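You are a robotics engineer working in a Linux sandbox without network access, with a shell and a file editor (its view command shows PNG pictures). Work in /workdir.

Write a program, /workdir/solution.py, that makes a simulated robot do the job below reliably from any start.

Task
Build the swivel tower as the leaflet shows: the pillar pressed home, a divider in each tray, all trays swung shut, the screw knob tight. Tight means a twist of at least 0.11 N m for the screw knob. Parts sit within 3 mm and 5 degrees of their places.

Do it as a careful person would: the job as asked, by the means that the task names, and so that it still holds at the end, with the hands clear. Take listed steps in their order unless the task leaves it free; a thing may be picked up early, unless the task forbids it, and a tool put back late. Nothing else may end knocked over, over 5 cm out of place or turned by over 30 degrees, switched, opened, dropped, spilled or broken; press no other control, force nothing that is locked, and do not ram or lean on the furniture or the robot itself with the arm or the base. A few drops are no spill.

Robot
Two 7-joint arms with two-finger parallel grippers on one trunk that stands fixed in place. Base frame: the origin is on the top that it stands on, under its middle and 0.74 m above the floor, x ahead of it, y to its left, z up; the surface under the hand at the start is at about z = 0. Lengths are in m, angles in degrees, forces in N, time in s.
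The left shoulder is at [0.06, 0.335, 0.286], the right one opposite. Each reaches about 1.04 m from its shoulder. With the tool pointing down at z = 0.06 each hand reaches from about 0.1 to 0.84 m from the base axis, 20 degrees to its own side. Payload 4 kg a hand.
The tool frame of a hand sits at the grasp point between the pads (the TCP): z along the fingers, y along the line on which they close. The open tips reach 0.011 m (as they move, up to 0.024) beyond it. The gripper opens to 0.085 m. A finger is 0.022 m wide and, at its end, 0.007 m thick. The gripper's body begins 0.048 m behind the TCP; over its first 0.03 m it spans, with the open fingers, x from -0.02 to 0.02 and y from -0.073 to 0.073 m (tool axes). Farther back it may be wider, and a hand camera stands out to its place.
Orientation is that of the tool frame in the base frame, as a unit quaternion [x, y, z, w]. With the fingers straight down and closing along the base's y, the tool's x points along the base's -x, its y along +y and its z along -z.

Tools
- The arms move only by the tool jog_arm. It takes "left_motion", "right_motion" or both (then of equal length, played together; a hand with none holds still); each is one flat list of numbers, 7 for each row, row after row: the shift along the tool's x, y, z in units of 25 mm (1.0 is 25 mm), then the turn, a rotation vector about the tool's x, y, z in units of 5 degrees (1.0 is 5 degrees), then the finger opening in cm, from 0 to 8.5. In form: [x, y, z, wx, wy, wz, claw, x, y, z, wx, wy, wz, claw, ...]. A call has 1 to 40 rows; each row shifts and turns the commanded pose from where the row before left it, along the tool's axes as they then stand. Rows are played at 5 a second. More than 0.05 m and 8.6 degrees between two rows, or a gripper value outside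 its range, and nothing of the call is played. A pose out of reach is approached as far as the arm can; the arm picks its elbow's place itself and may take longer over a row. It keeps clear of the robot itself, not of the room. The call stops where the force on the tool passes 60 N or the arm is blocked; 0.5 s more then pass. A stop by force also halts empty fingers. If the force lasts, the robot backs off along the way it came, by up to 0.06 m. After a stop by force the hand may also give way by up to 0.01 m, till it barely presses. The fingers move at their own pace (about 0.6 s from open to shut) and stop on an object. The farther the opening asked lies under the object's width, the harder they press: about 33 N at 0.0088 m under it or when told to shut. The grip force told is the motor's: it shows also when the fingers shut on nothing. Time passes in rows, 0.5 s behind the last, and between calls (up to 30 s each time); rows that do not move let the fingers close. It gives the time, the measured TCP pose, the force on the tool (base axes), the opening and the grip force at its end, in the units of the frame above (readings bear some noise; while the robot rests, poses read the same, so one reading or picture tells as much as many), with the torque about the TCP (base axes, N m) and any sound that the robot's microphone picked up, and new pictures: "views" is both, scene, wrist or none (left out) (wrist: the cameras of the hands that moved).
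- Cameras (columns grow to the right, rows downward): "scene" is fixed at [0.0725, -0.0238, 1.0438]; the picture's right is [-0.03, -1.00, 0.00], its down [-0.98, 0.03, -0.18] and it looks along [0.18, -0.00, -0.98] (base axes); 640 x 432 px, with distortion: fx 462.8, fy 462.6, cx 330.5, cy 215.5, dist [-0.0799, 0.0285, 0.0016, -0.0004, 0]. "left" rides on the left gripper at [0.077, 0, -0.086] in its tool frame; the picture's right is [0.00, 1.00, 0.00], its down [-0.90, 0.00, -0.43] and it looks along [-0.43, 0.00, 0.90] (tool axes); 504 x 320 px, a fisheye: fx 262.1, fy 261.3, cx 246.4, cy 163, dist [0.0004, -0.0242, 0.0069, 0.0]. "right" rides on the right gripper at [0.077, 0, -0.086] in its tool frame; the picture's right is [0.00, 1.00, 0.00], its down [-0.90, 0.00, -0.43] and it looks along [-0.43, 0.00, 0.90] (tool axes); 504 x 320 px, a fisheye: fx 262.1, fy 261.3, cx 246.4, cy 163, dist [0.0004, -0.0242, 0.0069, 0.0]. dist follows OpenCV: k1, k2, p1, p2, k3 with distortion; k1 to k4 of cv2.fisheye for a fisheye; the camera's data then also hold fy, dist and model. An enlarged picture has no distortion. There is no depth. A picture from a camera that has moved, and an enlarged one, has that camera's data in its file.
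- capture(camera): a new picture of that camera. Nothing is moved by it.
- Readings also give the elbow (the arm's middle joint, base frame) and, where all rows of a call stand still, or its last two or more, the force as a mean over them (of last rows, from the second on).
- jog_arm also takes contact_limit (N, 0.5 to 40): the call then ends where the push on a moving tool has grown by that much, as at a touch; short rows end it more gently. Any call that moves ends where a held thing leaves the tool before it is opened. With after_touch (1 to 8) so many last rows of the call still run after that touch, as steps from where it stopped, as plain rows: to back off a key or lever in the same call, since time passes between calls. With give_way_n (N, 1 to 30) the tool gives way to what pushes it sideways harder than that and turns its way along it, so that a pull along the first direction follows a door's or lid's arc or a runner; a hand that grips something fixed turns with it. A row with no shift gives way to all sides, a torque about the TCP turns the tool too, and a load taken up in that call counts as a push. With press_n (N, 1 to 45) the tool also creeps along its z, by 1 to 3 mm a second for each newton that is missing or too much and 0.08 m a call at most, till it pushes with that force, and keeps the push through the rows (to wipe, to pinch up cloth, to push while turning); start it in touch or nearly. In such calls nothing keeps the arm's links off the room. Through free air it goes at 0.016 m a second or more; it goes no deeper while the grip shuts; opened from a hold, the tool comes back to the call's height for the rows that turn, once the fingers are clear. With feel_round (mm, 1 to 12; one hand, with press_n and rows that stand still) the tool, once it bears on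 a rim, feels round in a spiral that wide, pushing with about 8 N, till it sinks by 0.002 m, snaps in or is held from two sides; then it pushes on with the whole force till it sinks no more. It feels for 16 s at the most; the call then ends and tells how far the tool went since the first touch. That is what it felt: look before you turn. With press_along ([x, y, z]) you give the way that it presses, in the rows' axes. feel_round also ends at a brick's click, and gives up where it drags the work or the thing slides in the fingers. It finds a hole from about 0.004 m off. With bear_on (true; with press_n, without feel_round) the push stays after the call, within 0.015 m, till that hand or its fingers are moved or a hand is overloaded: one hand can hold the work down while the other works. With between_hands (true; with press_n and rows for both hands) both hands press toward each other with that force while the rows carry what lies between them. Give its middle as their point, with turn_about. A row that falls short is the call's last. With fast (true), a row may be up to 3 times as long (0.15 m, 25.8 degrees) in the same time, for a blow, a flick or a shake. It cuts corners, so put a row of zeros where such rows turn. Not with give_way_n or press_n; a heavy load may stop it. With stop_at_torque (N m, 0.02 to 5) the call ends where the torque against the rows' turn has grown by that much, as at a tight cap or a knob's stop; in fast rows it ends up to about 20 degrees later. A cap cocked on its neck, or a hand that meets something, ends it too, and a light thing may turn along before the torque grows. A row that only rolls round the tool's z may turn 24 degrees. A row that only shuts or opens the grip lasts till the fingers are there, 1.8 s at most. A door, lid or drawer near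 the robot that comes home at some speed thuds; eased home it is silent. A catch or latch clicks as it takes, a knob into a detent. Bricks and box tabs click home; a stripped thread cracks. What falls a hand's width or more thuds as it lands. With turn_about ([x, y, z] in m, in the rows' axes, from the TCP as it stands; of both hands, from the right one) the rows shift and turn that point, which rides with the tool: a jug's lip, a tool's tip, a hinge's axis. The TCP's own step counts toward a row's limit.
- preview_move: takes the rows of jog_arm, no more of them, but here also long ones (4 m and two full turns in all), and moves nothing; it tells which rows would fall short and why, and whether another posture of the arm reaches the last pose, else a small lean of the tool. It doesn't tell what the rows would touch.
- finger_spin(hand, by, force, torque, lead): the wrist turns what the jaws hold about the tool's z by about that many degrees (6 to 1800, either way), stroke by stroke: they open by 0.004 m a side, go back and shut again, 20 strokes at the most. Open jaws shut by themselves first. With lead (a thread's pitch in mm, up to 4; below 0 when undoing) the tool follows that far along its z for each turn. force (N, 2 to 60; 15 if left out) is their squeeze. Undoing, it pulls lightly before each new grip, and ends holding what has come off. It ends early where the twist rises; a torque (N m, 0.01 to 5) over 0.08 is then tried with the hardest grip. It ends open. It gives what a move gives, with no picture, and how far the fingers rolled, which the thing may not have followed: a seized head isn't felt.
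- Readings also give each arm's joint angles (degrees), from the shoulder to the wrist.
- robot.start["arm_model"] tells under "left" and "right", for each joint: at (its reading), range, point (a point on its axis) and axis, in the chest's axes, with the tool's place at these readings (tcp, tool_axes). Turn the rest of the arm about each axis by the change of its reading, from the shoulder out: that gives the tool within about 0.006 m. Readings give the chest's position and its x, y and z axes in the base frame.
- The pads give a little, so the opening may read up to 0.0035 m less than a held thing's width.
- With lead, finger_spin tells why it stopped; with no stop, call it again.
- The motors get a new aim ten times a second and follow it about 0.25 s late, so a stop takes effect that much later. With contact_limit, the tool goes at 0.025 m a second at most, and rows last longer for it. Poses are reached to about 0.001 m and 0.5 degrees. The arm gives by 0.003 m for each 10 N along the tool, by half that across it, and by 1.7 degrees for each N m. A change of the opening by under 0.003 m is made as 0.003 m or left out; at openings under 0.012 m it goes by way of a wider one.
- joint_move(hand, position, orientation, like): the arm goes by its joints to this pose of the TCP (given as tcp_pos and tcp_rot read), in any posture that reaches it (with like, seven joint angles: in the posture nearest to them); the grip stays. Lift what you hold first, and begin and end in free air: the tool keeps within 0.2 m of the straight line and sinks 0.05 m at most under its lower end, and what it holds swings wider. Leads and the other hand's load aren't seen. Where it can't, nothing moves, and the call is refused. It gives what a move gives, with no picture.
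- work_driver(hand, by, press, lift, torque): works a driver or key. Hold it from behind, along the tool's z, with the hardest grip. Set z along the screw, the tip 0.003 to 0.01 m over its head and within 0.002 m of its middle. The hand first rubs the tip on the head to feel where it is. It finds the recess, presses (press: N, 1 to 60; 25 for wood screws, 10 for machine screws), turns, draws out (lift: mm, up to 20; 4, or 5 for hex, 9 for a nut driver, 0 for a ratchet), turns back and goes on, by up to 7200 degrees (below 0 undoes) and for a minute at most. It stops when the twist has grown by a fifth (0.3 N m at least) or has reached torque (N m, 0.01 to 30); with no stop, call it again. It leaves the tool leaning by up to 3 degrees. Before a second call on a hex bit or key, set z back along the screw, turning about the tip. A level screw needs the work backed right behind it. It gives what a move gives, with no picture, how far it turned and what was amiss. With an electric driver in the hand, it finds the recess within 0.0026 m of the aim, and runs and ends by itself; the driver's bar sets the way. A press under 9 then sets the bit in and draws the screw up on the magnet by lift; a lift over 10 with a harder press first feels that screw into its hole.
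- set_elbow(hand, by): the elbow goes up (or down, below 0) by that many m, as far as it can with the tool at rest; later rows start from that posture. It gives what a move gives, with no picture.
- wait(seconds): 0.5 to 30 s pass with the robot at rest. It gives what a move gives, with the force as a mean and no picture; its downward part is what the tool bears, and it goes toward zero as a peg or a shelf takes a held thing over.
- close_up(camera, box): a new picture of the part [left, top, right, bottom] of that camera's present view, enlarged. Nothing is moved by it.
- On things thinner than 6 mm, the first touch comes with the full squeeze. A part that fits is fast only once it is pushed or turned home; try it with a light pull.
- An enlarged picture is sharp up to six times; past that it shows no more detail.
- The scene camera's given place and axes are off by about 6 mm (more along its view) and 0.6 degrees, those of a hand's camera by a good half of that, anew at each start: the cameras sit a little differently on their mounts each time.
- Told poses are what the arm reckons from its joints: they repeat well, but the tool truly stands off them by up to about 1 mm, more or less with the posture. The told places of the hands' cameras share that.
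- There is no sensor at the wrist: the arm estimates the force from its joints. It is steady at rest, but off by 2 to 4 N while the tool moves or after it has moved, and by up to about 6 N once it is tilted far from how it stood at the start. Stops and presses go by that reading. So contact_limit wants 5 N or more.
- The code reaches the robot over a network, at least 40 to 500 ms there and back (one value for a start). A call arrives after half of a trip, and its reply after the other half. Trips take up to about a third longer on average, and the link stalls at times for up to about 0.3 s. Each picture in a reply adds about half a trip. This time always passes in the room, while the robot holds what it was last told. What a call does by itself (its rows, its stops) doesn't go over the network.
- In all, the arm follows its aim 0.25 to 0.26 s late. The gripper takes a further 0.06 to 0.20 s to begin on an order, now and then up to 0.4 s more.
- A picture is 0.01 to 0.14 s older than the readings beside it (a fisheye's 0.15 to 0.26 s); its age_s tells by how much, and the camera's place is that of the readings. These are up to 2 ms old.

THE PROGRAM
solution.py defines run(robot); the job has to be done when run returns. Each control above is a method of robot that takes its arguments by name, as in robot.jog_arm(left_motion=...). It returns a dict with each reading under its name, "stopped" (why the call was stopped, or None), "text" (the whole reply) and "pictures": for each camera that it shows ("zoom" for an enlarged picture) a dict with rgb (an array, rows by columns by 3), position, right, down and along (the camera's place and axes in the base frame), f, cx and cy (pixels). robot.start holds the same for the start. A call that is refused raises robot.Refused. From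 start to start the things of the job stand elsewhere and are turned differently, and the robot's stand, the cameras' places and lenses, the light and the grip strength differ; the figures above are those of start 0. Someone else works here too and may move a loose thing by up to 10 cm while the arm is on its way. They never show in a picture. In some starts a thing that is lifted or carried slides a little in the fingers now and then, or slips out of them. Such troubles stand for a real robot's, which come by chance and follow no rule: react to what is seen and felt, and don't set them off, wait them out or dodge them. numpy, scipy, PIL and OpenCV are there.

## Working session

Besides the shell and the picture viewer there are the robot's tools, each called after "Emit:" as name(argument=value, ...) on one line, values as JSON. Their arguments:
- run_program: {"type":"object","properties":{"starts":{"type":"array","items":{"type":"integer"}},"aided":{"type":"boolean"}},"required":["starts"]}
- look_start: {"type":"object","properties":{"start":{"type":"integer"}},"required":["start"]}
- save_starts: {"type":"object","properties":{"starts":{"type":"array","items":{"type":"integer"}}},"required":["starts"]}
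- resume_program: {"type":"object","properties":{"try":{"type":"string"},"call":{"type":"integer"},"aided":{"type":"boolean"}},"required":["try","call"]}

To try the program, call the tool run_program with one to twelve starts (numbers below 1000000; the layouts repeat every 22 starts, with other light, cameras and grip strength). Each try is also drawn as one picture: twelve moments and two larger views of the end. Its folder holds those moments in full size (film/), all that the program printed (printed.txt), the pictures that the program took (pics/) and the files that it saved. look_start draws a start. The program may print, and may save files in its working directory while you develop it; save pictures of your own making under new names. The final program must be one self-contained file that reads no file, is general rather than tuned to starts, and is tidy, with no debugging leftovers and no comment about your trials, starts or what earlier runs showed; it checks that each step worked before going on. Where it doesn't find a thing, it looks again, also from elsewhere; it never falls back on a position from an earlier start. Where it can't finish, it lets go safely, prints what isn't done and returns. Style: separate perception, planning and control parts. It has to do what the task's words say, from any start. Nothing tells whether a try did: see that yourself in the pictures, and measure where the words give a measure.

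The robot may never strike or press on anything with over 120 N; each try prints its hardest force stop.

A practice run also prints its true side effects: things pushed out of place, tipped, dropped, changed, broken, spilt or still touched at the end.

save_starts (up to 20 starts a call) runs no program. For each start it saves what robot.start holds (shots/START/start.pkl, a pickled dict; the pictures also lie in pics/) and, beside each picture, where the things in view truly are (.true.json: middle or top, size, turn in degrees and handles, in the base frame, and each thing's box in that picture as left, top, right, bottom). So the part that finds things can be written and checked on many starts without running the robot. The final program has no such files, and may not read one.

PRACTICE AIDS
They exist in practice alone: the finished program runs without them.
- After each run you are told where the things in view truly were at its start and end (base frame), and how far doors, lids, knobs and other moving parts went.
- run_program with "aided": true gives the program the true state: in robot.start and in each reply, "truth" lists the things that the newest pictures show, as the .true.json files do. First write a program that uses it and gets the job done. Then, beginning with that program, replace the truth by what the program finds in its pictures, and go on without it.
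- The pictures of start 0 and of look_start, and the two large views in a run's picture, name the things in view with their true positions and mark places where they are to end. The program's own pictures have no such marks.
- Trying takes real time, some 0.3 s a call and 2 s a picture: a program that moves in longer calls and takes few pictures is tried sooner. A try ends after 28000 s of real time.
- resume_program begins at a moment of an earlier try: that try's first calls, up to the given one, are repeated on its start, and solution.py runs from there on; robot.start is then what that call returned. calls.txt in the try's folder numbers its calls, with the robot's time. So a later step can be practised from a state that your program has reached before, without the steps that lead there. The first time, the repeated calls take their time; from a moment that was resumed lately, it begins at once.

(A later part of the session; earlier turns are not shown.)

```bash
cd /workdir; cat src/40_planning*
```

```text
# ======================================================================================
# Planning
# ======================================================================================

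@dataclass(eq=False)
class Kind:
    """A kind of part: its shape and the ways to hold it."""
    shape: Shape
    width: float             # the opening that holds it
    opening: float           # the opening that goes round it
    grips: list              # (tool pose in the part's frame, cost)
    turns: tuple = (0,)      # turns about its z that leave it the same
    stands: bool = True      # whether it can be set down on the table
    spins: bool = False      # whether the tool must lie along its axis to fit it
    leeway: float = 2.5 * MM  # how far from its seat it may be seen to sit


@dataclass
class Step:
    """A step of the leaflet: a part, its seat in the tower, and the height where it enters."""
    name: str
    kind: Kind
    seat: np.ndarray
    entry: float

    @property
    def lift(self):
        """How far above its seat the part is clear of the tower."""
        return self.entry - self.seat[2, 3] + 7 * MM


def grip(point, yaw, lean, depth, width):
    """A tool pose whose pads close on `point` (mm), the tips `depth` mm beyond it."""
    return (shift(*np.array(point) * MM) @ turn_z(yaw) @ turn_y(lean)
            @ shift(z=finger_reach(width) - depth * MM) @ DOWN)


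def round_grips(height, depth, width, leans):
    """Grips from all sides on something round that stands on the part's axis."""
    return [(grip((0, 0, height), yaw, lean, depth, width), abs(lean) / 25)
            for yaw in range(0, 360, 15) for lean in leans]


def wall_grips():
    """Grips on a tray's wall; the best are upright and let the camera look down on the sleeve."""
    poses = [turn_z(angle - 90) @ grip((0, 39.4, 17), yaw, lean, 7, 4.5 * MM)
             for angle in (-62, -45, -30, 32, 50, 130, 148, 210, 225, 242)
             for yaw in (0, 180) for lean in (0, 12, -12, 24, -24, 35, -35)]
    return [(pose, (180 - tilt_of(pose)) / 25 + 2 * max(-pose[2, 0], 0)
             + ((inv(pose) @ ROD)[0, 3] < -0.015)) for pose in poses]


def divider_grips():
    """Grips on a divider's top edge; those that lean keep the knuckles off the rod."""
    ways = ((0, 11.5, 0), (16, 11.5, 6), (13, 11.8, 12), (10, 12.7, 17), (6, 14, 24), (0, 15, 30))
    return [(grip((side * offset, 0, height), yaw, side * yaw_sign * lean, 0, 3 * MM),
             lean / 40 + offset / 40)
            for offset, height, lean in ways for side in (1, -1)
            for yaw, yaw_sign in ((0, 1), (180, -1))]


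ANY_TURN = tuple(range(0, 360, 15))
PILLAR_KIND = Kind(PILLAR, 16 * MM, 40 * MM, round_grips(103, 12, 16 * MM, (0, 15, -15, 28, -28)),
                   ANY_TURN, stands=False, leeway=8 * MM)
TRAY_KIND = Kind(TRAY, 4.5 * MM, 18 * MM, wall_grips(), leeway=5 * MM)
DIVIDER_KIND = Kind(DIVIDER, 3 * MM, 14 * MM, divider_grips(), (0, 180), stands=False,
                    leeway=4 * MM)
LID_KIND = Kind(LID, 17 * MM, 36 * MM, round_grips(18, 8, 17 * MM, (0,))
                + round_grips(19, 4, 17 * MM, (18, -18, 32, -32)))
KNOB_KIND = Kind(KNOB, 28 * MM, 44 * MM, round_grips(15, 7, 28 * MM, (0,))
                 + round_grips(15, 5, 28 * MM, (18, -18, 33, -33, 45, -45)), ANY_TURN, spins=True,
                 leeway=9 * MM)


def leaflet():
    """The steps of the leaflet, in their order."""
    steps = [Step("pillar", PILLAR_KIND, PEG @ shift(z=FOOT_TOP), PEG_TOP)]
    for level, tray in enumerate(TRAY_HUES):
        base = FOOT_TOP + level * TRAY_HEIGHT
        steps += [Step(tray, TRAY_KIND, shift(z=base), STUD_TOP),
                  Step(f"divider of the {tray}", DIVIDER_KIND, shift(z=base + TRAY_FLOOR),
                       base + TRAY_HEIGHT)]
    return steps + [Step("lid", LID_KIND, shift(z=LID_SEAT), STUD_TOP),
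                    Step("knob", KNOB_KIND, ROD @ shift(z=THREAD_START), STUD_TOP)]


class Chain:
    """The kinematics of one arm."""
    WRIST = 0.3095
    LEAST_ROOM = np.radians([5, 4, 5, 3, 5, 3, 6])    # what each joint keeps from its ends

    def __init__(self, model, chest):
        self.zero, self.limits = np.radians(model["at"]), np.radians(model["range"])
        self.limits[4] = np.radians([-110, 110])    # farther round, the wrist would flip over
        self.refused = []                           # joints that the robot would not swing to
        self.points = place(chest, model["point"])
        self.axes = unit(np.array(model["axis"]) @ chest[:3, :3].T)
        tool = shift(*model["tcp"])
        tool[:3, :3] = Rotation.from_matrix(np.array(model["tool_axes"]).T).as_matrix()
        self.tool = chest @ tool
        self.base, self.shoulder = shift(*self.points[0, :2]), self.points[1]
        self.upper = norm(self.points[3] - self.points[1])
        self.fore = norm(self.points[5] - self.points[3])

    def forward(self, joints):
        """The tool's pose, the Jacobian and the elbow's place."""
        rotation, offset, points, axes = np.eye(3), np.zeros(3), [], []
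        for point, axis, angle in zip(self.points, self.axes, joints - self.zero):
            points.append(rotation @ point + offset)
            axes.append(rotation @ axis)
            rotation = rotation @ cv2.Rodrigues(axis * angle)[0]
            offset = points[-1] - rotation @ point
        pose = shift(*offset)
        pose[:3, :3] = rotation
        pose = pose @ self.tool
        return pose, np.c_[np.cross(axes, pose[:3, 3] - points), axes].T, points[3]

    def solve(self, joints, pose, free=1.0, rounds=6):
        """The nearest joints that reach a pose, moving only the free ones, and the elbow's place."""
        for _ in range(rounds):
            now, jacobian, elbow = self.forward(joints)
            jacobian = jacobian * free
            turned = cv2.Rodrigues(pose[:3, :3] @ now[:3, :3].T)[0].ravel()
            error = np.r_[pose[:3, 3] - now[:3, 3], turned]
            step = jacobian.T @ np.linalg.solve(jacobian @ jacobian.T + 1e-5 * np.eye(6), error)
            joints = joints + step / max(1, 2 * abs(step).max())
            if norm(error) < 0.01:
                return joints, elbow
        return None, None

    def follow(self, joints, poses):
        """The joints along a path, moved as little as can be, as the arm does it.

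        Returns the last joints and the elbow's places, or None if a joint nears its end.
        """
        least, elbows = np.minimum(self.LEAST_ROOM, self.room(joints) - 0.01), []
        for pose in poses:
            joints, elbow = self.solve(joints, pose)
            if joints is None or (self.room(joints) < least).any():
                return None
            elbows.append(elbow)
        return joints, np.array(elbows)

    def natural(self, pose, swivel):
        """The joints that reach a pose with the elbow up and the third at `swivel`, or None."""
        joints = np.radians([0, 15, swivel, 90, 0, 75, 0])
        have, want = (complex(*(self.wrist(tool) - self.shoulder)[:2])
                      for tool in (self.forward(joints)[0], pose))
        joints[0] = np.angle(want / have) * np.sign(self.axes[0, 2])
        tool, jacobian, _ = self.forward(joints)
        joints[6] = np.radians(yaw_of(inv(tool) @ pose)) * np.sign(jacobian[3:, 6] @ tool[:3, 2])
        joints = self.solve(joints, pose, np.arange(7) != 2, 20)[0]
        if joints is None:
            return None
        joints = np.radians(wrap(np.degrees(joints)))
        return joints if (self.room(joints) > self.LEAST_ROOM).all() else None

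    def room(self, joints):
        return np.minimum(joints - self.limits[:, 0], self.limits[:, 1] - joints)

    def wrist(self, pose):
        return pose[:3, 3] - self.WRIST * pose[:3, 2]

    def roll(self, pose):
        """About the angle of the last joint for a pose: 180 with the camera toward the base."""
        out = self.wrist(pose) - self.shoulder
        side = unit(np.cross([0, 0, 1], out))
        return np.degrees(np.arctan2(side @ -pose[:3, 0], -side @ pose[:3, 1]))

    def upright(self, point, roll):
        """The pose that points straight down at a point with the given roll."""
        pose = shift(*point) @ DOWN
        return pose @ turn_z(roll - self.roll(pose))

    def is_easy(self, joints):
        """Whether the elbow is still near its highest place and the shoulder is not wound up."""
        pose, _, elbow = self.forward(joints)
        out = unit(self.wrist(pose) - self.shoulder)
        aside = unit(np.cross([0, 0, 1], out)) @ (elbow - self.shoulder)
        return abs(aside) < 0.17 and abs(joints[2]) < np.radians(80)

    def strain(self, pose):
        """How awkward a pose is with the elbow up: 0 is easy, inf is out of reach."""
        out = self.wrist(pose) - self.shoulder
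        length = norm(out)
        if not 0.252 < length < self.upper + self.fore - 0.018:
            return np.inf
        along = (length ** 2 + self.upper ** 2 - self.fore ** 2) / (2 * length)
        side = unit(np.cross([0, 0, 1], out))
        elbow = (out * along + np.cross(out, side) * np.sqrt(self.upper ** 2 - along ** 2)) / length
        forearm = unit(out - elbow)
        ahead, aside, under = np.array([forearm, side, np.cross(side, forearm)]) @ pose[:3, 2]
        bend, twist = np.degrees(np.arctan2([np.hypot(aside, under), abs(aside)], [ahead, under]))
        over = np.maximum([(0.29 - length) / 0.04, (length - 0.66) / 0.05, (bend - 98) / 12,
                           (32 - bend) / 14, (twist - 70) / 20, (abs(self.roll(pose)) - 140) / 25], 0)
        return np.inf if bend > 113 or twist > 105 else float((over ** 2).sum())

    def balls(self, poses, elbows):
        """Balls (x, y, z, radius) that hold the arm and its hand at each pose of a path."""
        poses, share = np.array(poses), np.linspace(0.2, 1, 5)[:, None, None]
        wrists = poses[:, :3, 3] - self.WRIST * poses[:, :3, 2]
        links = np.vstack([self.shoulder + share * (elbows - self.shoulder),
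                           elbows + share * (wrists - elbows)]).reshape(-1, 3)
        hand = np.vstack([place(pose, HAND_BALLS[:, :3]) for pose in poses])
        return np.vstack([np.c_[links, np.full(len(links), 0.05)],
                          np.c_[hand, np.tile(HAND_BALLS[:, 3], len(poses))]])


HAND_BALLS = np.array([(0, 0, -250, 50), (0, 0, -195, 48), (0, 0, -135, 45), (55, 22, -158, 35),
                       (55, -22, -158, 35), (80, 0, -105, 27), (-38, 0, -105, 28), (0, 0, -80, 35),
                       (0, 48, -68, 28), (0, -48, -68, 28), (0, 0, -30, 32), (0, 0, 5, 22)]) * MM


def ball_gap(first, second):
    return (cdist(first[:, :3], second[:, :3]) - first[:, 3:] - second[:, 3]).min()


def glide(start, end, step=0.048, angle=8.3, extra_roll=0, pivot=None):
    """Poses from one pose to another: in a straight line, or in an arc round `pivot`."""
    axis = np.cross(start[:3, 2], end[:3, 2])
    swing = unit(axis) * np.arctan2(norm(axis), start[:3, 2] @ end[:3, 2])
    roll = yaw_of(inv(turn(swing) @ start) @ end) + extra_roll
    a, b = start[:3, 3], end[:3, 3]
    length = norm(b - a)
    if pivot is not None:
        first, last = complex(*a[:2] - pivot), complex(*b[:2] - pivot)
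        length = np.hypot(abs(np.log(last / first)) * max(abs(first), abs(last)), b[2] - a[2])
    count = int(np.ceil(max(1, length / step, np.hypot(roll, np.degrees(norm(swing))) / angle)))
    poses = []
    for t in np.arange(1, count + 1) / count:
        pose = turn(swing * t) @ start @ turn_z(roll * t)
        pose[:3, 3] = a + (b - a) * t
        if pivot is not None:
            spot = first * (last / first) ** t
            pose[:2, 3] = pivot + [spot.real, spot.imag]
        poses.append(pose)
    return poses


def raised(pose, height):
    """The pose, lifted to at least that height."""
    return shift(z=max(height - pose[2, 3], 0)) @ pose


def climb(start, end):
    """The poses straight up or down from one pose to another; none if they are the same."""
    return glide(start, end) if abs(end[2, 3] - start[2, 3]) > 1e-6 else []


@dataclass
class Route:
    """A way for an arm, the joints at its end and the room that it sweeps.

    A leg is a list of poses for the tool, or one pose with the joints to swing to.
    """
    legs: list
    joints: np.ndarray
    balls: np.ndarray

    def __add__(self, later):
        return Route(self.legs + later.legs, later.joints, np.vstack([self.balls, later.balls]))


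@dataclass
class Site:
    """Where a part is taken or put, what stands round it, and from how far above it is reached."""
    pose: np.ndarray
    things: list
    above: float
    crowding: dict = field(default_factory=dict)


@dataclass
class Transfer:
    """A way to carry a part: which arm holds it how, and the pose that it is put to."""
    side: str
    grip: np.ndarray
    target: np.ndarray
    cost: float
    balls: np.ndarray = None


def robot_solids(chains):
    """The fixed parts of the robot: the arms' bases and the camera pole."""
    solids = [cylinder(55, (0, 80)), box((-110, 75), (-30, 30), (0, 125)),
              cylinder(20, (0, 1000)).moved(shift(0.02) @ turn_y(-13))]
    for chain in chains.values():
        solids += [cylinder(50, (0, 200)).moved(chain.base),
                   cylinder(72, (200, 350)).moved(chain.base)]
    return solids


def bench_solids(bench):
    """What surrounds the work place, in the frame of the pillar's stand with the rack at -y.

    The leaflets lean behind stand and rack, a neighbour's things lie beyond the rack, and
    walls close the bench at the back and at its other end.
    """
    slope = shift(0.058) @ turn_y(36)
    solids = [box((0, 150), span, (0, 335)).moved(slope) for span in ((-178, 258), (-790, -350))]
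    solids += [box((-230, 60), (-700, -290), (0, 80)), cylinder(24, (0, 46), (-80, 345)),
               box((-250, 250), (430, 800), (0, 40)), box((290, 400), (-1500, 1500), (0, 2000)),
               box((-1000, 400), (800, 900), (0, 2000))]
    return [solid.moved(bench) for solid in solids]


class Planner:
    """Chooses arms, grips and routes that keep clear of everything known."""
    HOVER, HEADROOM = 0.06, 0.21

    def __init__(self, chains):
        self.chains, self.robot, self.bench = chains, robot_solids(chains), []
        self.skins = {}
        self.neighbour = {side: cylinder(60, (200, 720)).moved(chains[other].base)
                          for side, other in itertools.permutations(chains)}

    def skin(self, gap):
        """Points on the fingers and on the rest of the hand."""
        if gap not in self.skins:
            self.skins[gap] = [np.vstack([solid.surface(spacing) for solid in solids(gap)])
                               for solids, spacing in ((finger_solids, 7 * MM),
                                                       (hand_solids, 12 * MM))]
        return self.skins[gap]

    def crowding(self, pose, gap, things):
        """How near the hand comes to things at a pose: 0 is free, inf is too near."""
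        fingers, hand = (place(pose, points) for points in self.skin(gap))
        balls = place(pose, HAND_BALLS[:, :3])

        def near(solids):
            return [s for s in solids if (s.distance(balls) - HAND_BALLS[:, 3]).min() < 0.045]

        things, fixed = near(things), near(self.robot + self.bench)
        spare = min(clearance(fingers, things) * 4 - 6 * MM, clearance(hand, things) - 4 * MM,
                    clearance(np.vstack([fingers, hand]), fixed) - 8 * MM, hand[:, 2].min() - 0.015)
        return np.inf if spare < 0 else 1.5 * max(1 - spare / 0.012, 0) ** 2

    def sweep(self, side, poses, elbows):
        """The balls that an arm sweeps, or None if it would meet the bench or the other arm."""
        balls = self.chains[side].balls(poses, np.array(elbows))
        links = balls[:-len(HAND_BALLS) * len(poses)]
        hit = any((solid.distance(links[:, :3]) < links[:, 3]).any() for solid in self.bench)
        hit |= (self.neighbour[side].distance(balls[:, :3]) < balls[:, 3] + 0.005).any()
        return None if hit else balls

    def trace(self, side, joints, poses):
        """The route along given poses, or None if the arm cannot follow them."""
        if not poses:
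            return Route([], joints, np.empty((0, 4)))
        followed = self.chains[side].follow(joints, poses)
        balls = self.sweep(side, poses, followed[1]) if followed else None
        return None if balls is None else Route([(poses, None)], followed[0], balls)

    def route(self, side, joints, start, end, things, load=(), dip=0.0, fussy=False):
        """A route up, across and down, from whose end the tool can sink by `dip` and rise again.

        `load` holds points of a carried part in the tool frame.  A fussy route must leave the
        arm in a good posture.
        """
        body = np.vstack([HAND_BALLS, *(np.r_[point, 0] for point in load)])
        fixed = self.bench + self.robot

        def gaps(poses, solids):
            centres = np.stack([place(pose, body[:, :3]) for pose in poses])
            return np.array([(solid.distance(centres) - body[:, 3]).min() for solid in solids])

        allowed = gaps([start, end], fixed) - 4 * MM

        def clear(poses, margin):
            least = np.r_[np.minimum(allowed, margin), [margin] * len(things)]
            return (gaps(poses, fixed + things) > least).all()

        low = shift(z=-dip) @ end
        onward = climb(end, low) + climb(low, raised(end, self.HEADROOM if dip else 0))
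        glides, spare = itertools.tee(self.glides(side, joints, start, end, clear))
        easy = (route for route in glides if self.chains[side].is_easy(route.joints))
        swings = self.swings(side, joints, start, end, clear)
        routes = itertools.chain(easy, swings, () if fussy else spare)
        return next((route for route in routes if self.trace(side, route.joints, onward)), None)

    def glides(self, side, joints, start, end, clear):
        """The lowest clear routes in rows: a straight one, and one round the shoulder."""
        chain = self.chains[side]
        roll = 360 * round((chain.roll(end) - chain.roll(start) - yaw_of(inv(start) @ end)) / 360)
        for pivot in (None, chain.shoulder[:2]):
            for height in np.arange(min(start[2, 3], end[2, 3]), 0.45, 0.02):
                up, over = raised(start, height), raised(end, height)
                if clear([up, *glide(up, over, 0.02, 12, roll, pivot)], 0.015):
                    poses = (climb(start, up) + glide(up, over, extra_roll=roll, pivot=pivot)
                             + climb(over, end))
                    route = self.trace(side, joints, poses)
                    if route:
                        yield route
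                    break

    def swings(self, side, joints, start, end, clear):
        """Clear routes that cross over by the joints, into the posture with the elbow up."""
        chain = self.chains[side]
        heights = np.arange(min(start[2, 3], end[2, 3]), 0.45, 0.03)
        for swivel in (0, 35, -35):
            for height in heights[heights > 0.11]:
                up, over = raised(start, height), raised(end, height)
                goal = chain.natural(over, swivel)
                if goal is None or any(abs(goal - other).max() < 0.3 for other in chain.refused):
                    continue
                first = self.trace(side, joints, climb(start, up))
                last = first and self.trace(side, goal, climb(over, end))
                if not last:
                    continue
                poses, _, elbows = zip(*map(chain.forward, np.linspace(first.joints, goal, 24)))
                balls, path = self.sweep(side, poses, elbows), np.array(poses)[:, :3, 3]
                if (balls is not None and balls[:, 2].min() > 0.08 and clear(poses, 0.035)
                        and cdist(path, np.linspace(path[0], path[-1])).min(1).max() < 0.18
                        and path[:, 2].min() > height - 0.04):
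                    yield first + Route([(over, goal)], goal, balls) + last
                    break

    def parking(self, side, joints, start, things, wanted, taken):
        """A route that leaves the room that is `wanted` and keeps out of the room that is `taken`."""
        chain, outward = self.chains[side], 1 if side == "left" else -1
        roll = np.clip(chain.roll(start), -120, 120)
        for margin, out, angle in itertools.product((0.12, 0.06, 0.02, 0), (0.38, 0.5),
                                                    range(-20, 121, 20)):
            point = place(chain.base @ turn_z(outward * angle), (out, 0, 0.32))
            end = chain.upright(point, roll)
            if ball_gap(np.c_[place(end, HAND_BALLS[:, :3]), HAND_BALLS[:, 3]], wanted) < margin:
                continue
            route = self.route(side, joints, start, end, things)
            if (route and ball_gap(chain.balls([end], chain.forward(route.joints)[2][None]), wanted)
                    > margin and ball_gap(route.balls, taken) > -0.01):
                return route
        return None

    def roll_range(self, side, joints, pose, gap, things):
        """The least and the greatest roll that the tool can take on the spot, and their room."""
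        chain, ends, balls = self.chains[side], [], [np.empty((0, 4))]
        for way in (-1, 1):
            at, roll = joints, chain.roll(pose)
            while way * roll < 120:
                rolled = chain.upright(pose[:3, 3], roll + 8 * way)
                route = self.crowding(rolled, gap, things) < np.inf and self.trace(side, at, [rolled])
                if not route:
                    break
                at, roll = route.joints, roll + 8 * way
                balls.append(route.balls)
            ends.append(roll)
        return *ends, np.vstack(balls)

    def choices(self, kind, source, target, arms, grips):
        """All transfers whose two ends are in reach and clear, the cheapest first."""
        choices = []
        for (side, (_, now)), (held, cost) in itertools.product(arms.items(), grips):
            chain, pick = self.chains[side], source.pose @ held
            cost += self.effort(side, source, pick, kind.opening)
            cost += abs(chain.roll(pick) - chain.roll(now)) / 600
            for angle in kind.turns if cost < np.inf else ():
                put = target.pose @ turn_z(angle) @ held
                total = cost + self.effort(side, target, put, kind.opening)
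                if total < np.inf:
                    total += abs(chain.roll(put) - chain.roll(pick)) / 600
                    choices.append(Transfer(side, held, target.pose @ turn_z(angle), total))
        return sorted(choices, key=lambda choice: choice.cost)

    def effort(self, side, site, pose, opening):
        """How hard it is for an arm to work at a pose: 0 is easy, inf is impossible."""
        chain = self.chains[side]
        strain, room = chain.strain(pose), self.neighbour[side].distance(chain.wrist(pose))
        if strain == np.inf or room < 0.06:
            return np.inf
        strain += max((0.16 - room) / 0.05, 0) ** 2
        key = tuple(np.rint(pose[:3].ravel() * 1000).astype(int))
        if key not in site.crowding:
            site.crowding[key] = self.crowding(pose, opening, site.things)
        return strain + site.crowding[key]

    def rehearse(self, kind, source, target, choice, arms):
        """Whether the arm can make a transfer from where it is; notes the room that it needs."""
        side, (joints, pose), balls = choice.side, arms[choice.side], []
        load = place(inv(choice.grip), kind.shape.skin())
        for site, part, carried in ((source, source.pose, ()), (target, choice.target, load)):
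            low = part @ choice.grip
            high = shift(z=site.above) @ low
            over = self.route(side, joints, pose, high, source.things, carried, site.above, True)
            dip = over and self.trace(side, over.joints, climb(high, low) + climb(low, high))
            if not dip:
                return False
            joints, pose = dip.joints, high
            balls += [over.balls, dip.balls]
        choice.balls = np.vstack(balls)
        return True

    def transfer(self, kind, source, target, arms, grips):
        """The cheapest transfer that an arm can follow, or None."""
        choices, tried = self.choices(kind, source, target, arms, grips), []
        for choice in choices:
            pick = source.pose @ choice.grip
            alike = sum(side == choice.side and norm(pose - pick) < 0.3 for side, pose in tried)
            if alike < 2 and len(tried) < 16:
                if self.rehearse(kind, source, target, choice, arms):
                    return choice
                tried.append((choice.side, pick))
        return None

    def relay(self, kind, source, target, arms, grips, bench):
        """A transfer to a free spot on the table from which another leads to the target."""
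        spots = [bench @ shift(x, y) for x in np.arange(-0.36, -0.02, 0.03)
                 for y in np.arange(-0.2, 0.36, 0.03)]
        ring = arc(np.ptp(kind.shape.skin()[:, :2], axis=0).max() / 2 / MM + 10, 10, spacing=10)
        spots = [spot for spot in spots if clearance(place(spot, np.vstack([ring, ring / 2])[:, :3]),
                                                     source.things + self.robot + self.bench) > 0.005]

        def ease(spot):
            return sum(min(chain.strain(chain.upright(place(spot, (0, 0, 0.03)), 0)), 3)
                       for chain in self.chains.values())

        ways, chosen = [], []
        for spot in sorted(spots, key=ease):
            if len(chosen) < 5 and all(apart(spot, other) > 0.07 for other in chosen):
                chosen.append(spot)
        for spot in chosen:
            for angle in (0, 90, 180, 270) if kind.turns == (0,) else (0,):
                stop = Site(spot @ turn_z(angle), source.things, self.HOVER)
                first = self.choices(kind, source, stop, arms, kind.grips)
                second = first and self.choices(kind, stop, target, arms, grips)
                if second:
                    ways.append((first[0].cost + second[0].cost, stop))
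        for cost, stop in sorted(ways, key=lambda way: way[0]):
            choice = self.transfer(kind, source, stop, arms, kind.grips)
            if choice:
                return cost, choice
        return np.inf, None
```

```bash
cd /workdir; cat src/50_control*
```

```text
# ======================================================================================
# Control
# ======================================================================================

class Arm:
    """One arm with its gripper and its camera."""
    WIDE, TOUCH, HARDEST_TWIST = 85 * MM, 7, 0.4

    def __init__(self, robot, side):
        self.robot, self.side = robot, side
        start = robot.start
        chest = shift(*start["chest position"])
        chest[:3, :3] = np.array(start["chest axes"]).T
        self.chain, self.heard = Chain(start["arm_model"][side], chest), ""
        self.read(start)
        self.aim, self.claw = self.pose, self.WIDE
        self.lens, self.mount = start["pictures"][side], Mount(3.5 * MM, 0.35)
        self.eye = inv(self.pose) @ told_pose(self.lens)

    def read(self, reply):
        side = self.side
        self.pose = shift(*reply[f"{side}_tcp_pos"])
        self.pose[:3, :3] = Rotation.from_quat(reply[f"{side}_tcp_rot"]).as_matrix()
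        self.joints, self.gap = np.radians(reply[f"{side}_joint angles"]), reply[f"{side}_finger_gap"]
        self.elbow = np.array(reply[f"{side}_elbow"])
        self.heard += str(reply.get("heard", ""))
        return reply

    def balls(self):
        return self.chain.balls([self.pose], self.elbow[None])

    def rows(self, poses):
        """The flat list of rows that leads from the present aim through some poses."""
        steps = np.array([step_between(a, b) for a, b in zip([self.aim, *poses], poses)])
        return np.c_[steps[:, :3] / 0.025, np.degrees(steps[:, 3:]) / 5,
                     np.full(len(poses), self.claw * 100)].ravel().tolist()

    def note(self, reply, aim):
        """Takes in the reply to rows that led to `aim`; tells why they fell short, if they did."""
        self.read(reply)
        short = reply["stopped"] or ("out of reach" if "out of reach" in reply["text"] else None)
        self.aim = self.pose if short else aim
        return short

    def play(self, poses, **options):
        """Plays rows through some poses; gives the last reply and why they fell short, if so."""
        for first in range(0, len(poses), 40):
            part = poses[first:first + 40]
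            reply = self.robot.jog_arm(**{f"{self.side}_motion": self.rows(part)}, **options)
            short = self.note(reply, part[-1])
            if short:
                break
        return reply, short

    def trim(self):
        """In free air the tool rests within a step of its aim, which keeps the aim known."""
        off = np.clip(self.aim[:3, 3] - self.pose[:3, 3], -0.65 * MM, 0.65 * MM)
        twist = np.clip(rotation_vector(self.aim @ inv(self.pose)), -0.005, 0.005)
        self.aim = turn(twist) @ self.pose
        self.aim[:3, 3] = self.pose[:3, 3] + off

    def follow(self, poses):
        """Goes through free air and comes to rest."""
        short = self.play([*poses, poses[-1]])[1]
        if short:
            raise Trouble(f"the {self.side} arm fell short: {short}")
        self.trim()

    def take(self, route):
        for way, joints in route.legs:
            if joints is None:
                self.follow(way)
            else:
                self.swing(way, joints)

    def swing(self, pose, joints):
        """Goes to a pose by the joints."""
        try:
            reply = self.robot.joint_move(
                hand=self.side, position=pose[:3, 3].tolist(), like=np.degrees(joints).tolist(),
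                orientation=Rotation.from_matrix(pose[:3, :3]).as_quat().tolist())
        except self.robot.Refused:
            self.chain.refused.append(joints)
            raise
        short = self.note(reply, pose)
        if short:
            raise Trouble(f"the {self.side} arm fell short: {short}")
        self.trim()
        self.move(pose)

    def move(self, pose, step=0.048):
        self.follow(glide(self.aim, pose, step))

    def rise(self, height, step=0.02):
        self.move(shift(z=height) @ self.aim, step)

    def feel(self, poses):
        """Goes through poses as far as the way is free; tells whether it touched something."""
        short = self.play(poses, contact_limit=self.TOUCH)[1]
        if short and "force" not in short:
            raise Trouble(f"the {self.side} arm fell short: {short}")
        return bool(short)

    def reach(self, pose, step=5 * MM):
        return self.feel(glide(self.aim, pose, step, 2))

    def press(self, force, seconds, **options):
        """Pushes straight down with a force."""
        along = (-self.pose[2, :3]).tolist()
        self.play([self.aim] * round(5 * seconds), press_n=force, press_along=along, **options)
        self.aim = self.pose

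    def set_jaws(self, opening):
        self.claw = opening
        self.play([self.aim])

    def holds(self, kind):
        return self.claw == 0 and abs(self.gap - kind.width) < max(0.15 * kind.width, 2.2 * MM)

    def twist(self, axis, angle, force):
        """Presses down and turns clockwise round an upright axis; tells if the torque stopped it."""
        angles = np.linspace(0, angle, int(np.ceil(angle / 8)) + 1)
        poses = [axis @ turn_z(-angle) @ inv(axis) @ self.aim for angle in (0, *angles)]
        short = self.play(poses, press_n=force, stop_at_torque=self.HARDEST_TWIST)[1]
        self.aim = self.pose
        if short and "torque" not in short:
            raise Trouble(f"the {self.side} arm fell short: {short}")
        return bool(short)

    def roll_to(self, roll):
        """Rolls the tool on the spot, the way that the last joint allows."""
        angle = roll - self.chain.roll(self.aim)
        shares = np.linspace(0, 1, int(abs(angle) / 20) + 2)[1:]
        self.follow([self.aim @ turn_z(share * angle) for share in shares])

    def cover(self, pose):
        return [solid.moved(pose) for solid in hand_solids(self.gap) + finger_solids(self.gap)]

    def camera(self, pose):
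        """The hand's camera as it would stand with the tool at a pose."""
        return Camera(self.lens, pose @ self.eye, self.mount, self.cover(pose))

    def view(self, picture):
        return View(picture, self.mount, self.cover(self.pose))

    def glance(self):
        return self.view(self.robot.capture(camera=self.side)["pictures"][self.side])

    def close_up(self, points, margin=12):
        """An enlarged view of some points."""
        camera = self.camera(self.pose)
        pixels = np.clip(camera.project(points)[0], 0, camera.size)
        middle = (pixels.min(0) + pixels.max(0)) / 2
        half = np.maximum(np.ptp(pixels, axis=0) / 2 + margin, 42)
        corners = np.clip([middle - half, middle + half], 0, camera.size).astype(int)
        reply = self.robot.close_up(camera=self.side, box=corners.ravel().tolist())
        return self.view(reply["pictures"]["zoom"])


def follow_together(robot, paths):
    """Plays a path for each of both arms at the same time and brings them to rest."""
    count = max(len(poses) for poses in paths.values()) + 1
    paths = {arm: poses + poses[-1:] * (count - len(poses)) for arm, poses in paths.items()}
    for first in range(0, count, 40):
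        parts = {arm: poses[first:first + 40] for arm, poses in paths.items()}
        reply = robot.jog_arm(**{f"{arm.side}_motion": arm.rows(part) for arm, part in parts.items()})
        if any([arm.note(reply, part[-1]) for arm, part in parts.items()]):
            return
    for arm in paths:
        arm.trim()
```

```bash
cd /workdir; sed -n 1,300p src/60_job*
```

```text
# ======================================================================================
# The job
# ======================================================================================

@dataclass
class Hold:
    """A part in a hand: the tool's pose in the part's frame, and where the part came from."""
    arm: Arm
    grip: np.ndarray
    origin: np.ndarray
    shape: Shape


class Job:
    """Works through the leaflet, looking before and checking after each step."""
    ATTEMPTS = 6
    CARRY = STUD_TOP + 25 * MM    # above this height a part is clear of the tower
    THREAD_ANGLE = 360 * (THREAD_START - THREAD_END) / THREAD_PITCH
    DITHER = ((0, 0), (0, 0), (1, 0), (-1, 0), (0, 1), (0, -1))    # mm, for renewed attempts

    def __init__(self, robot):
        self.robot, self.steps = robot, leaflet()
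        self.arms = {side: Arm(robot, side) for side in ("left", "right")}
        self.planner = Planner({side: arm.chain for side, arm in self.arms.items()})
        self.scene, self.hold, self.working = Scene(), None, None
        self.step, self.attempt, self.troubles = self.steps[0], 0, (Trouble, robot.Refused)
        self.last_seen, self.mistaken, self.screwed = {}, [], 0.0

    def run(self):
        try:
            self.survey()
            for step in self.steps:
                self.persist(step, self.add)
            self.persist(self.steps[-1], self.tighten)
            print("The tower is built.")
        except self.troubles as trouble:
            missing = [step.name for step in self.steps if step.name not in self.scene.built]
            print(f"Stopped, as {trouble}. Not done: {', '.join([*missing, 'tightening'])}.")
        self.withdraw()

    def persist(self, step, action):
        """Tries an action until it works, backing off after each failure."""
        self.step = step
        for self.attempt in range(self.ATTEMPTS):
            try:
                return action(step)
            except self.troubles as trouble:
                print(f"{step.name}: {trouble}")
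                self.back_off(step)
        raise Trouble(f"the {step.name} would not go into its place")

    def add(self, step):
        """Adds a part to the tower."""
        if self.hold is None:
            self.fetch(step)
        self.fit(step, self.align(step) @ shift(*np.array(self.DITHER[self.attempt]) * MM))
        self.inspect(step)

    # Finding things -------------------------------------------------------------------

    def survey(self):
        """Looks over the bench with both hands, and learns how their cameras sit."""
        arms = list(self.arms.values())
        views = [arm.view(arm.lens) for arm in arms]
        paths, way = {}, {arm: np.copysign(1, arm.chain.roll(arm.pose)) for arm in arms}
        for arm in arms:
            out = np.array([0.31, arm.pose[1, 3]]) - arm.chain.shoulder[:2]
            out[0] = max(out[0], np.sqrt(max(0.3 ** 2 - out[1] ** 2, 0)))
            spot = arm.chain.upright([*arm.chain.shoulder[:2] + out, 0.37], 120 * way[arm])
            paths[arm] = glide(arm.aim, spot)
        for _ in range(3):
            follow_together(self.robot, paths)
            views += [arm.glance() for arm in arms]
            paths = {arm: [arm.aim @ turn_z(-way[arm] * angle) for angle in range(20, 121, 20)]
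                     for arm in arms}
        for arm in arms:
            pictures = [view.picture for view in views if view.mount is arm.mount]
            calibrate_on_pads(pictures, arm.eye, arm.mount, arm.gap)
        sides = [view.pose[1, 3] for view in views]
        region, mounts = [(-0.06, min(sides) - 0.25), (0.72, max(sides) + 0.35)], [a.mount for a in arms]
        refine(Finder(views, region).rims(), views, (6, 6, 0, 0, 0, 0), mounts=mounts,
               doubts=(3, 2, 1.2, 0.7, 0.4))
        finder, scene = Finder(views, region), self.scene
        middle = shift(0.35, np.mean(sides))
        found = {name: finder.find(name) or self.look_for(name, middle)
                 for name in ("foot", "pillar", "rack")}
        scene.foot, stand = found["foot"].pose, found["pillar"].pose
        scene.fixed["stand"] = Body(STAND, stand)
        scene.loose["pillar"] = Body(PILLAR, stand @ shift(z=STAND_TOP))
        scene.set_rack(found["rack"], [s.name for s in self.steps if s.kind is DIVIDER_KIND])
        self.planner.bench = bench_solids(scene.bench())
        for step in self.steps:
            self.last_seen[step.name] = middle
            body = step.kind.stands and finder.find(step.name)
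            if body:
                scene.loose[step.name] = body

    def recognise(self, name, views, near, reach):
        """A thing that some views show within `reach` of a place, or None."""
        solids = self.scene.solids(name) if name != "foot" else self.scene.on_table()
        region = [near[:2, 3] - reach - 0.07, near[:2, 3] + reach + 0.07]
        finder = Finder(views, region, solids + self.load() + self.mistaken)
        if name == "foot" and self.scene.foot is not None:
            return finder.foot(self.scene.tower().shape)
        return finder.find(name)

    def look_for(self, name, near):
        """Looks for a thing from one place after another, starting where it was last seen."""
        spots = [shift(x, y, 0.34) for x in (0.22, 0.33, 0.44) for y in np.arange(-0.7, 0.8, 0.1)]
        visited = []
        for spot in sorted(spots, key=lambda spot: apart(spot, near)):
            if len(visited) < 6 and all(apart(spot, other) > 0.17 for other in visited):
                views = self.look_round(spot[:3, 3])
                visited += [spot] * bool(views)
                body = views and self.recognise(name, views, spot, 0.22)
                if body:
                    return body
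        raise Trouble(f"the {name} is nowhere to be seen")

    def look_round(self, point):
        """Pictures from a point with the hand rolled three ways, if an arm gets there."""
        arms = [self.hold.arm] if self.hold else self.arms.values()
        arm = min(arms, key=lambda arm: arm.chain.strain(arm.chain.upright(point, 0)))
        way, views = np.copysign(1, arm.chain.roll(arm.pose)), []
        for roll in (110, 0, -110):
            route = self.route(arm, arm.chain.upright(point, way * roll))
            if route:
                self.take(arm, route)
                views.append(arm.glance())
        return views

    def look_again(self, arm, step):
        """Finds a part anew from just above it; tells whether it is about where it was."""
        name, before = step.name, self.scene.loose.pop(step.name)
        self.last_seen[name] = before.pose
        body, solids = Body(before.shape, before.pose), self.surroundings(step)
        view = arm.close_up(before.skin(), 25)
        if step.kind is DIVIDER_KIND:
            there = fit_divider(body, view, solids, (4, 9, 0, 0, 0, 1.6)) > 0.25
        elif step.kind.turns == ANY_TURN:
            there = fit_on_table(body, [view], solids, 7, 0) > 0.5
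        else:
            there = fit_turnable(body, [view], solids) > 0.6
        if not there:
            body = step.kind.stands and self.recognise(name, [arm.glance()], before.pose, 0.11)
            if not body:
                self.mistaken.append(cylinder(25, (0, 30)).moved(before.pose))
                return False
        self.scene.loose[name] = body
        return there and abs(yaw_of(inv(before.pose) @ body.pose)) < 8

    # Getting about --------------------------------------------------------------------

    def load(self):
        """The solids of the part that is held."""
        if self.hold is None:
            return []
        pose = self.hold.arm.pose @ inv(self.hold.grip)
        return Body(self.hold.shape, pose).solids()

    def route(self, arm, pose, dip=0.0):
        load = place(inv(self.hold.grip), self.hold.shape.skin()) if self.hold else ()
        return self.planner.route(arm.side, arm.joints, arm.aim, pose, self.scene.solids(), load, dip)

    def take(self, arm, route):
        self.make_room(arm, route.balls, 0.02)
        self.working = arm
        arm.take(route)

    def travel(self, arm, *poses, dip=0.0):
        """Goes to the first of some poses to which there is a free way."""
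        route = next(filter(None, (self.route(arm, pose, dip) for pose in poses)), None)
        if route is None:
            raise Trouble(f"the {arm.side} arm has no free way")
        self.take(arm, route)

    def make_room(self, arm, balls, margin):
        """Moves the other arm away if it is near the room that this one needs."""
        other = next(other for other in self.arms.values() if other is not arm)
        if ball_gap(balls, other.balls()) < margin:
            route = self.planner.parking(other.side, other.joints, other.aim, self.scene.solids(),
                                         balls, arm.balls())
            if route:
                other.take(route)
            elif ball_gap(balls, other.balls()) < 0:
                raise Trouble(f"the {other.side} arm cannot get out of the way")

    def watch(self, arm, pose, body):
        """Goes to the pose near a given one from which the camera sees the most of a body."""
        load = [solid.moved(inv(arm.pose)) for solid in self.load()]
        site = Site(pose, self.scene.solids(), 0)

        def loss(spot):
            camera = arm.camera(spot)
            eye = place(inv(body.pose), camera.pose[:3, 3])
            points = place(body.pose, body.shape.samples(eye)[:, :3])
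            seen = camera.visible(points, body.solids() + [solid.moved(spot) for solid in load])
            return (apart(spot, pose) - seen.mean()
                    + 0.05 * min(self.planner.effort(arm.side, site, spot, arm.gap), 20))

        back, aside = (unit(pose[:3, k] * [-1, -1, 0]) for k in (0, 1))
        spots = sorted((shift(*x * back + y * aside) @ pose
                        for x in (0, 0.035, 0.07) for y in (0, 0.04, -0.04)), key=loss)
        self.travel(arm, *spots[:3], pose)

    # Fetching a part ------------------------------------------------------------------

    def surroundings(self, step):
        """The solids round a part, less the tray that a divider is to go into."""
        tray = self.scene.open_tray() if step.kind is DIVIDER_KIND else None
        return self.scene.solids(step.name, tray)

    def seat_site(self, step):
        return Site(self.scene.seat(step), self.surroundings(step), step.lift)

    def plan(self, step):
        """The next transfer for a part, and whether that takes it to its seat."""
        kind, scene, planner = step.kind, self.scene, self.planner
        arms = {side: (arm.joints, arm.aim) for side, arm in self.arms.items()}
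        pose = scene.loose[step.name].pose
        source = Site(pose, self.surroundings(step), planner.HOVER)
        grips = [way for way in kind.grips if not kind.spins or tilt_of(way[0]) > 179]
        direct = planner.transfer(kind, source, self.seat_site(step), arms, grips)
        if kind.stands and (direct is None or direct.cost > 4):
            cost, first = planner.relay(kind, source, self.seat_site(step), arms, grips, scene.bench())
            if first and (direct is None or cost + 1 < direct.cost):
                return first, False
        if direct is None:
            raise Trouble("no arm can bring it to its place")
        return direct, True

    def fetch(self, step):
        """Takes a part in a grip that suits its seat, if need be by way of a spot on the table."""
        for _ in range(5):
            if step.name not in self.scene.loose:
                self.scene.loose[step.name] = self.look_for(step.name, self.last_seen[step.name])
            transfer, direct = self.plan(step)
            arm = self.arms[transfer.side]
            self.make_room(arm, transfer.balls, 0.09)
            arm.claw = step.kind.opening
            low = self.scene.loose[step.name].pose @ transfer.grip
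            self.travel(arm, shift(z=self.planner.HOVER) @ low, dip=self.planner.HOVER)
            if self.look_again(arm, step):
                self.grasp(arm, step, transfer.grip)
                if direct:
                    return
                self.set_down(step, transfer.target)
        raise Trouble("it keeps getting away")

    def grasp(self, arm, step, grip):
        pose = self.scene.loose[step.name].pose
        arm.move(shift(z=0.022) @ pose @ grip)
        if arm.reach(pose @ grip):
            raise Trouble("the fingers met something on the way down")
        arm.set_jaws(0)
        if not arm.holds(step.kind):
            raise Trouble(f"the fingers closed to {arm.gap / MM:.1f} mm")
        del self.scene.loose[step.name]
        self.hold = Hold(arm, grip, pose, step.kind.shape)
        on_tower = apart(pose, self.scene.foot) < 0.06
        arm.reach(shift(z=max(0.016, on_tower * (step.entry - pose[2, 3]))) @ arm.aim)
        arm.rise(0.03)
        self.check_hold(step)

    def check_hold(self, step):
        if not self.hold.arm.holds(step.kind):
            raise Trouble("it is not held as it should be")

    def set_down(self, step, pose):
        """Puts the held part down at a pose outside the tower."""
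        arm, low = self.hold.arm, pose @ self.hold.grip
        self.travel(arm, shift(z=0.03) @ low, dip=0.03)
        self.check_hold(step)
        arm.reach(shift(z=0.5 * MM) @ low, 4 * MM)
        self.release(step)
        self.scene.loose[step.name] = Body(step.kind.shape, pose)

    def release(self, step):
        arm = self.hold.arm
        self.last_seen[step.name], self.hold = arm.pose @ inv(self.hold.grip), None
        arm.set_jaws(step.kind.width + 9 * MM)
        arm.rise(0.03, 0.01)

    # Fitting a part -------------------------------------------------------------------

    def over_seat(self, step):
        """The tool's pose with the held part on its seat, turned as is easiest."""
        arm, site = self.hold.arm, self.seat_site(step)
        poses = [site.pose @ turn_z(angle) @ self.hold.grip for angle in step.kind.turns]
        roll, weight = (-75, 1 / 60) if step.kind.spins else (arm.chain.roll(arm.aim), 1 / 600)
        efforts = [self.planner.effort(arm.side, site, pose, step.kind.opening)
                   + weight * abs(arm.chain.roll(pose) - roll) for pose in poses]
        if min(efforts) == np.inf:
            self.put_away(step)
            raise Trouble("its place is out of reach with this grip")
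        return poses[int(np.argmin(efforts))]

    def sight_tower(self, step):
```

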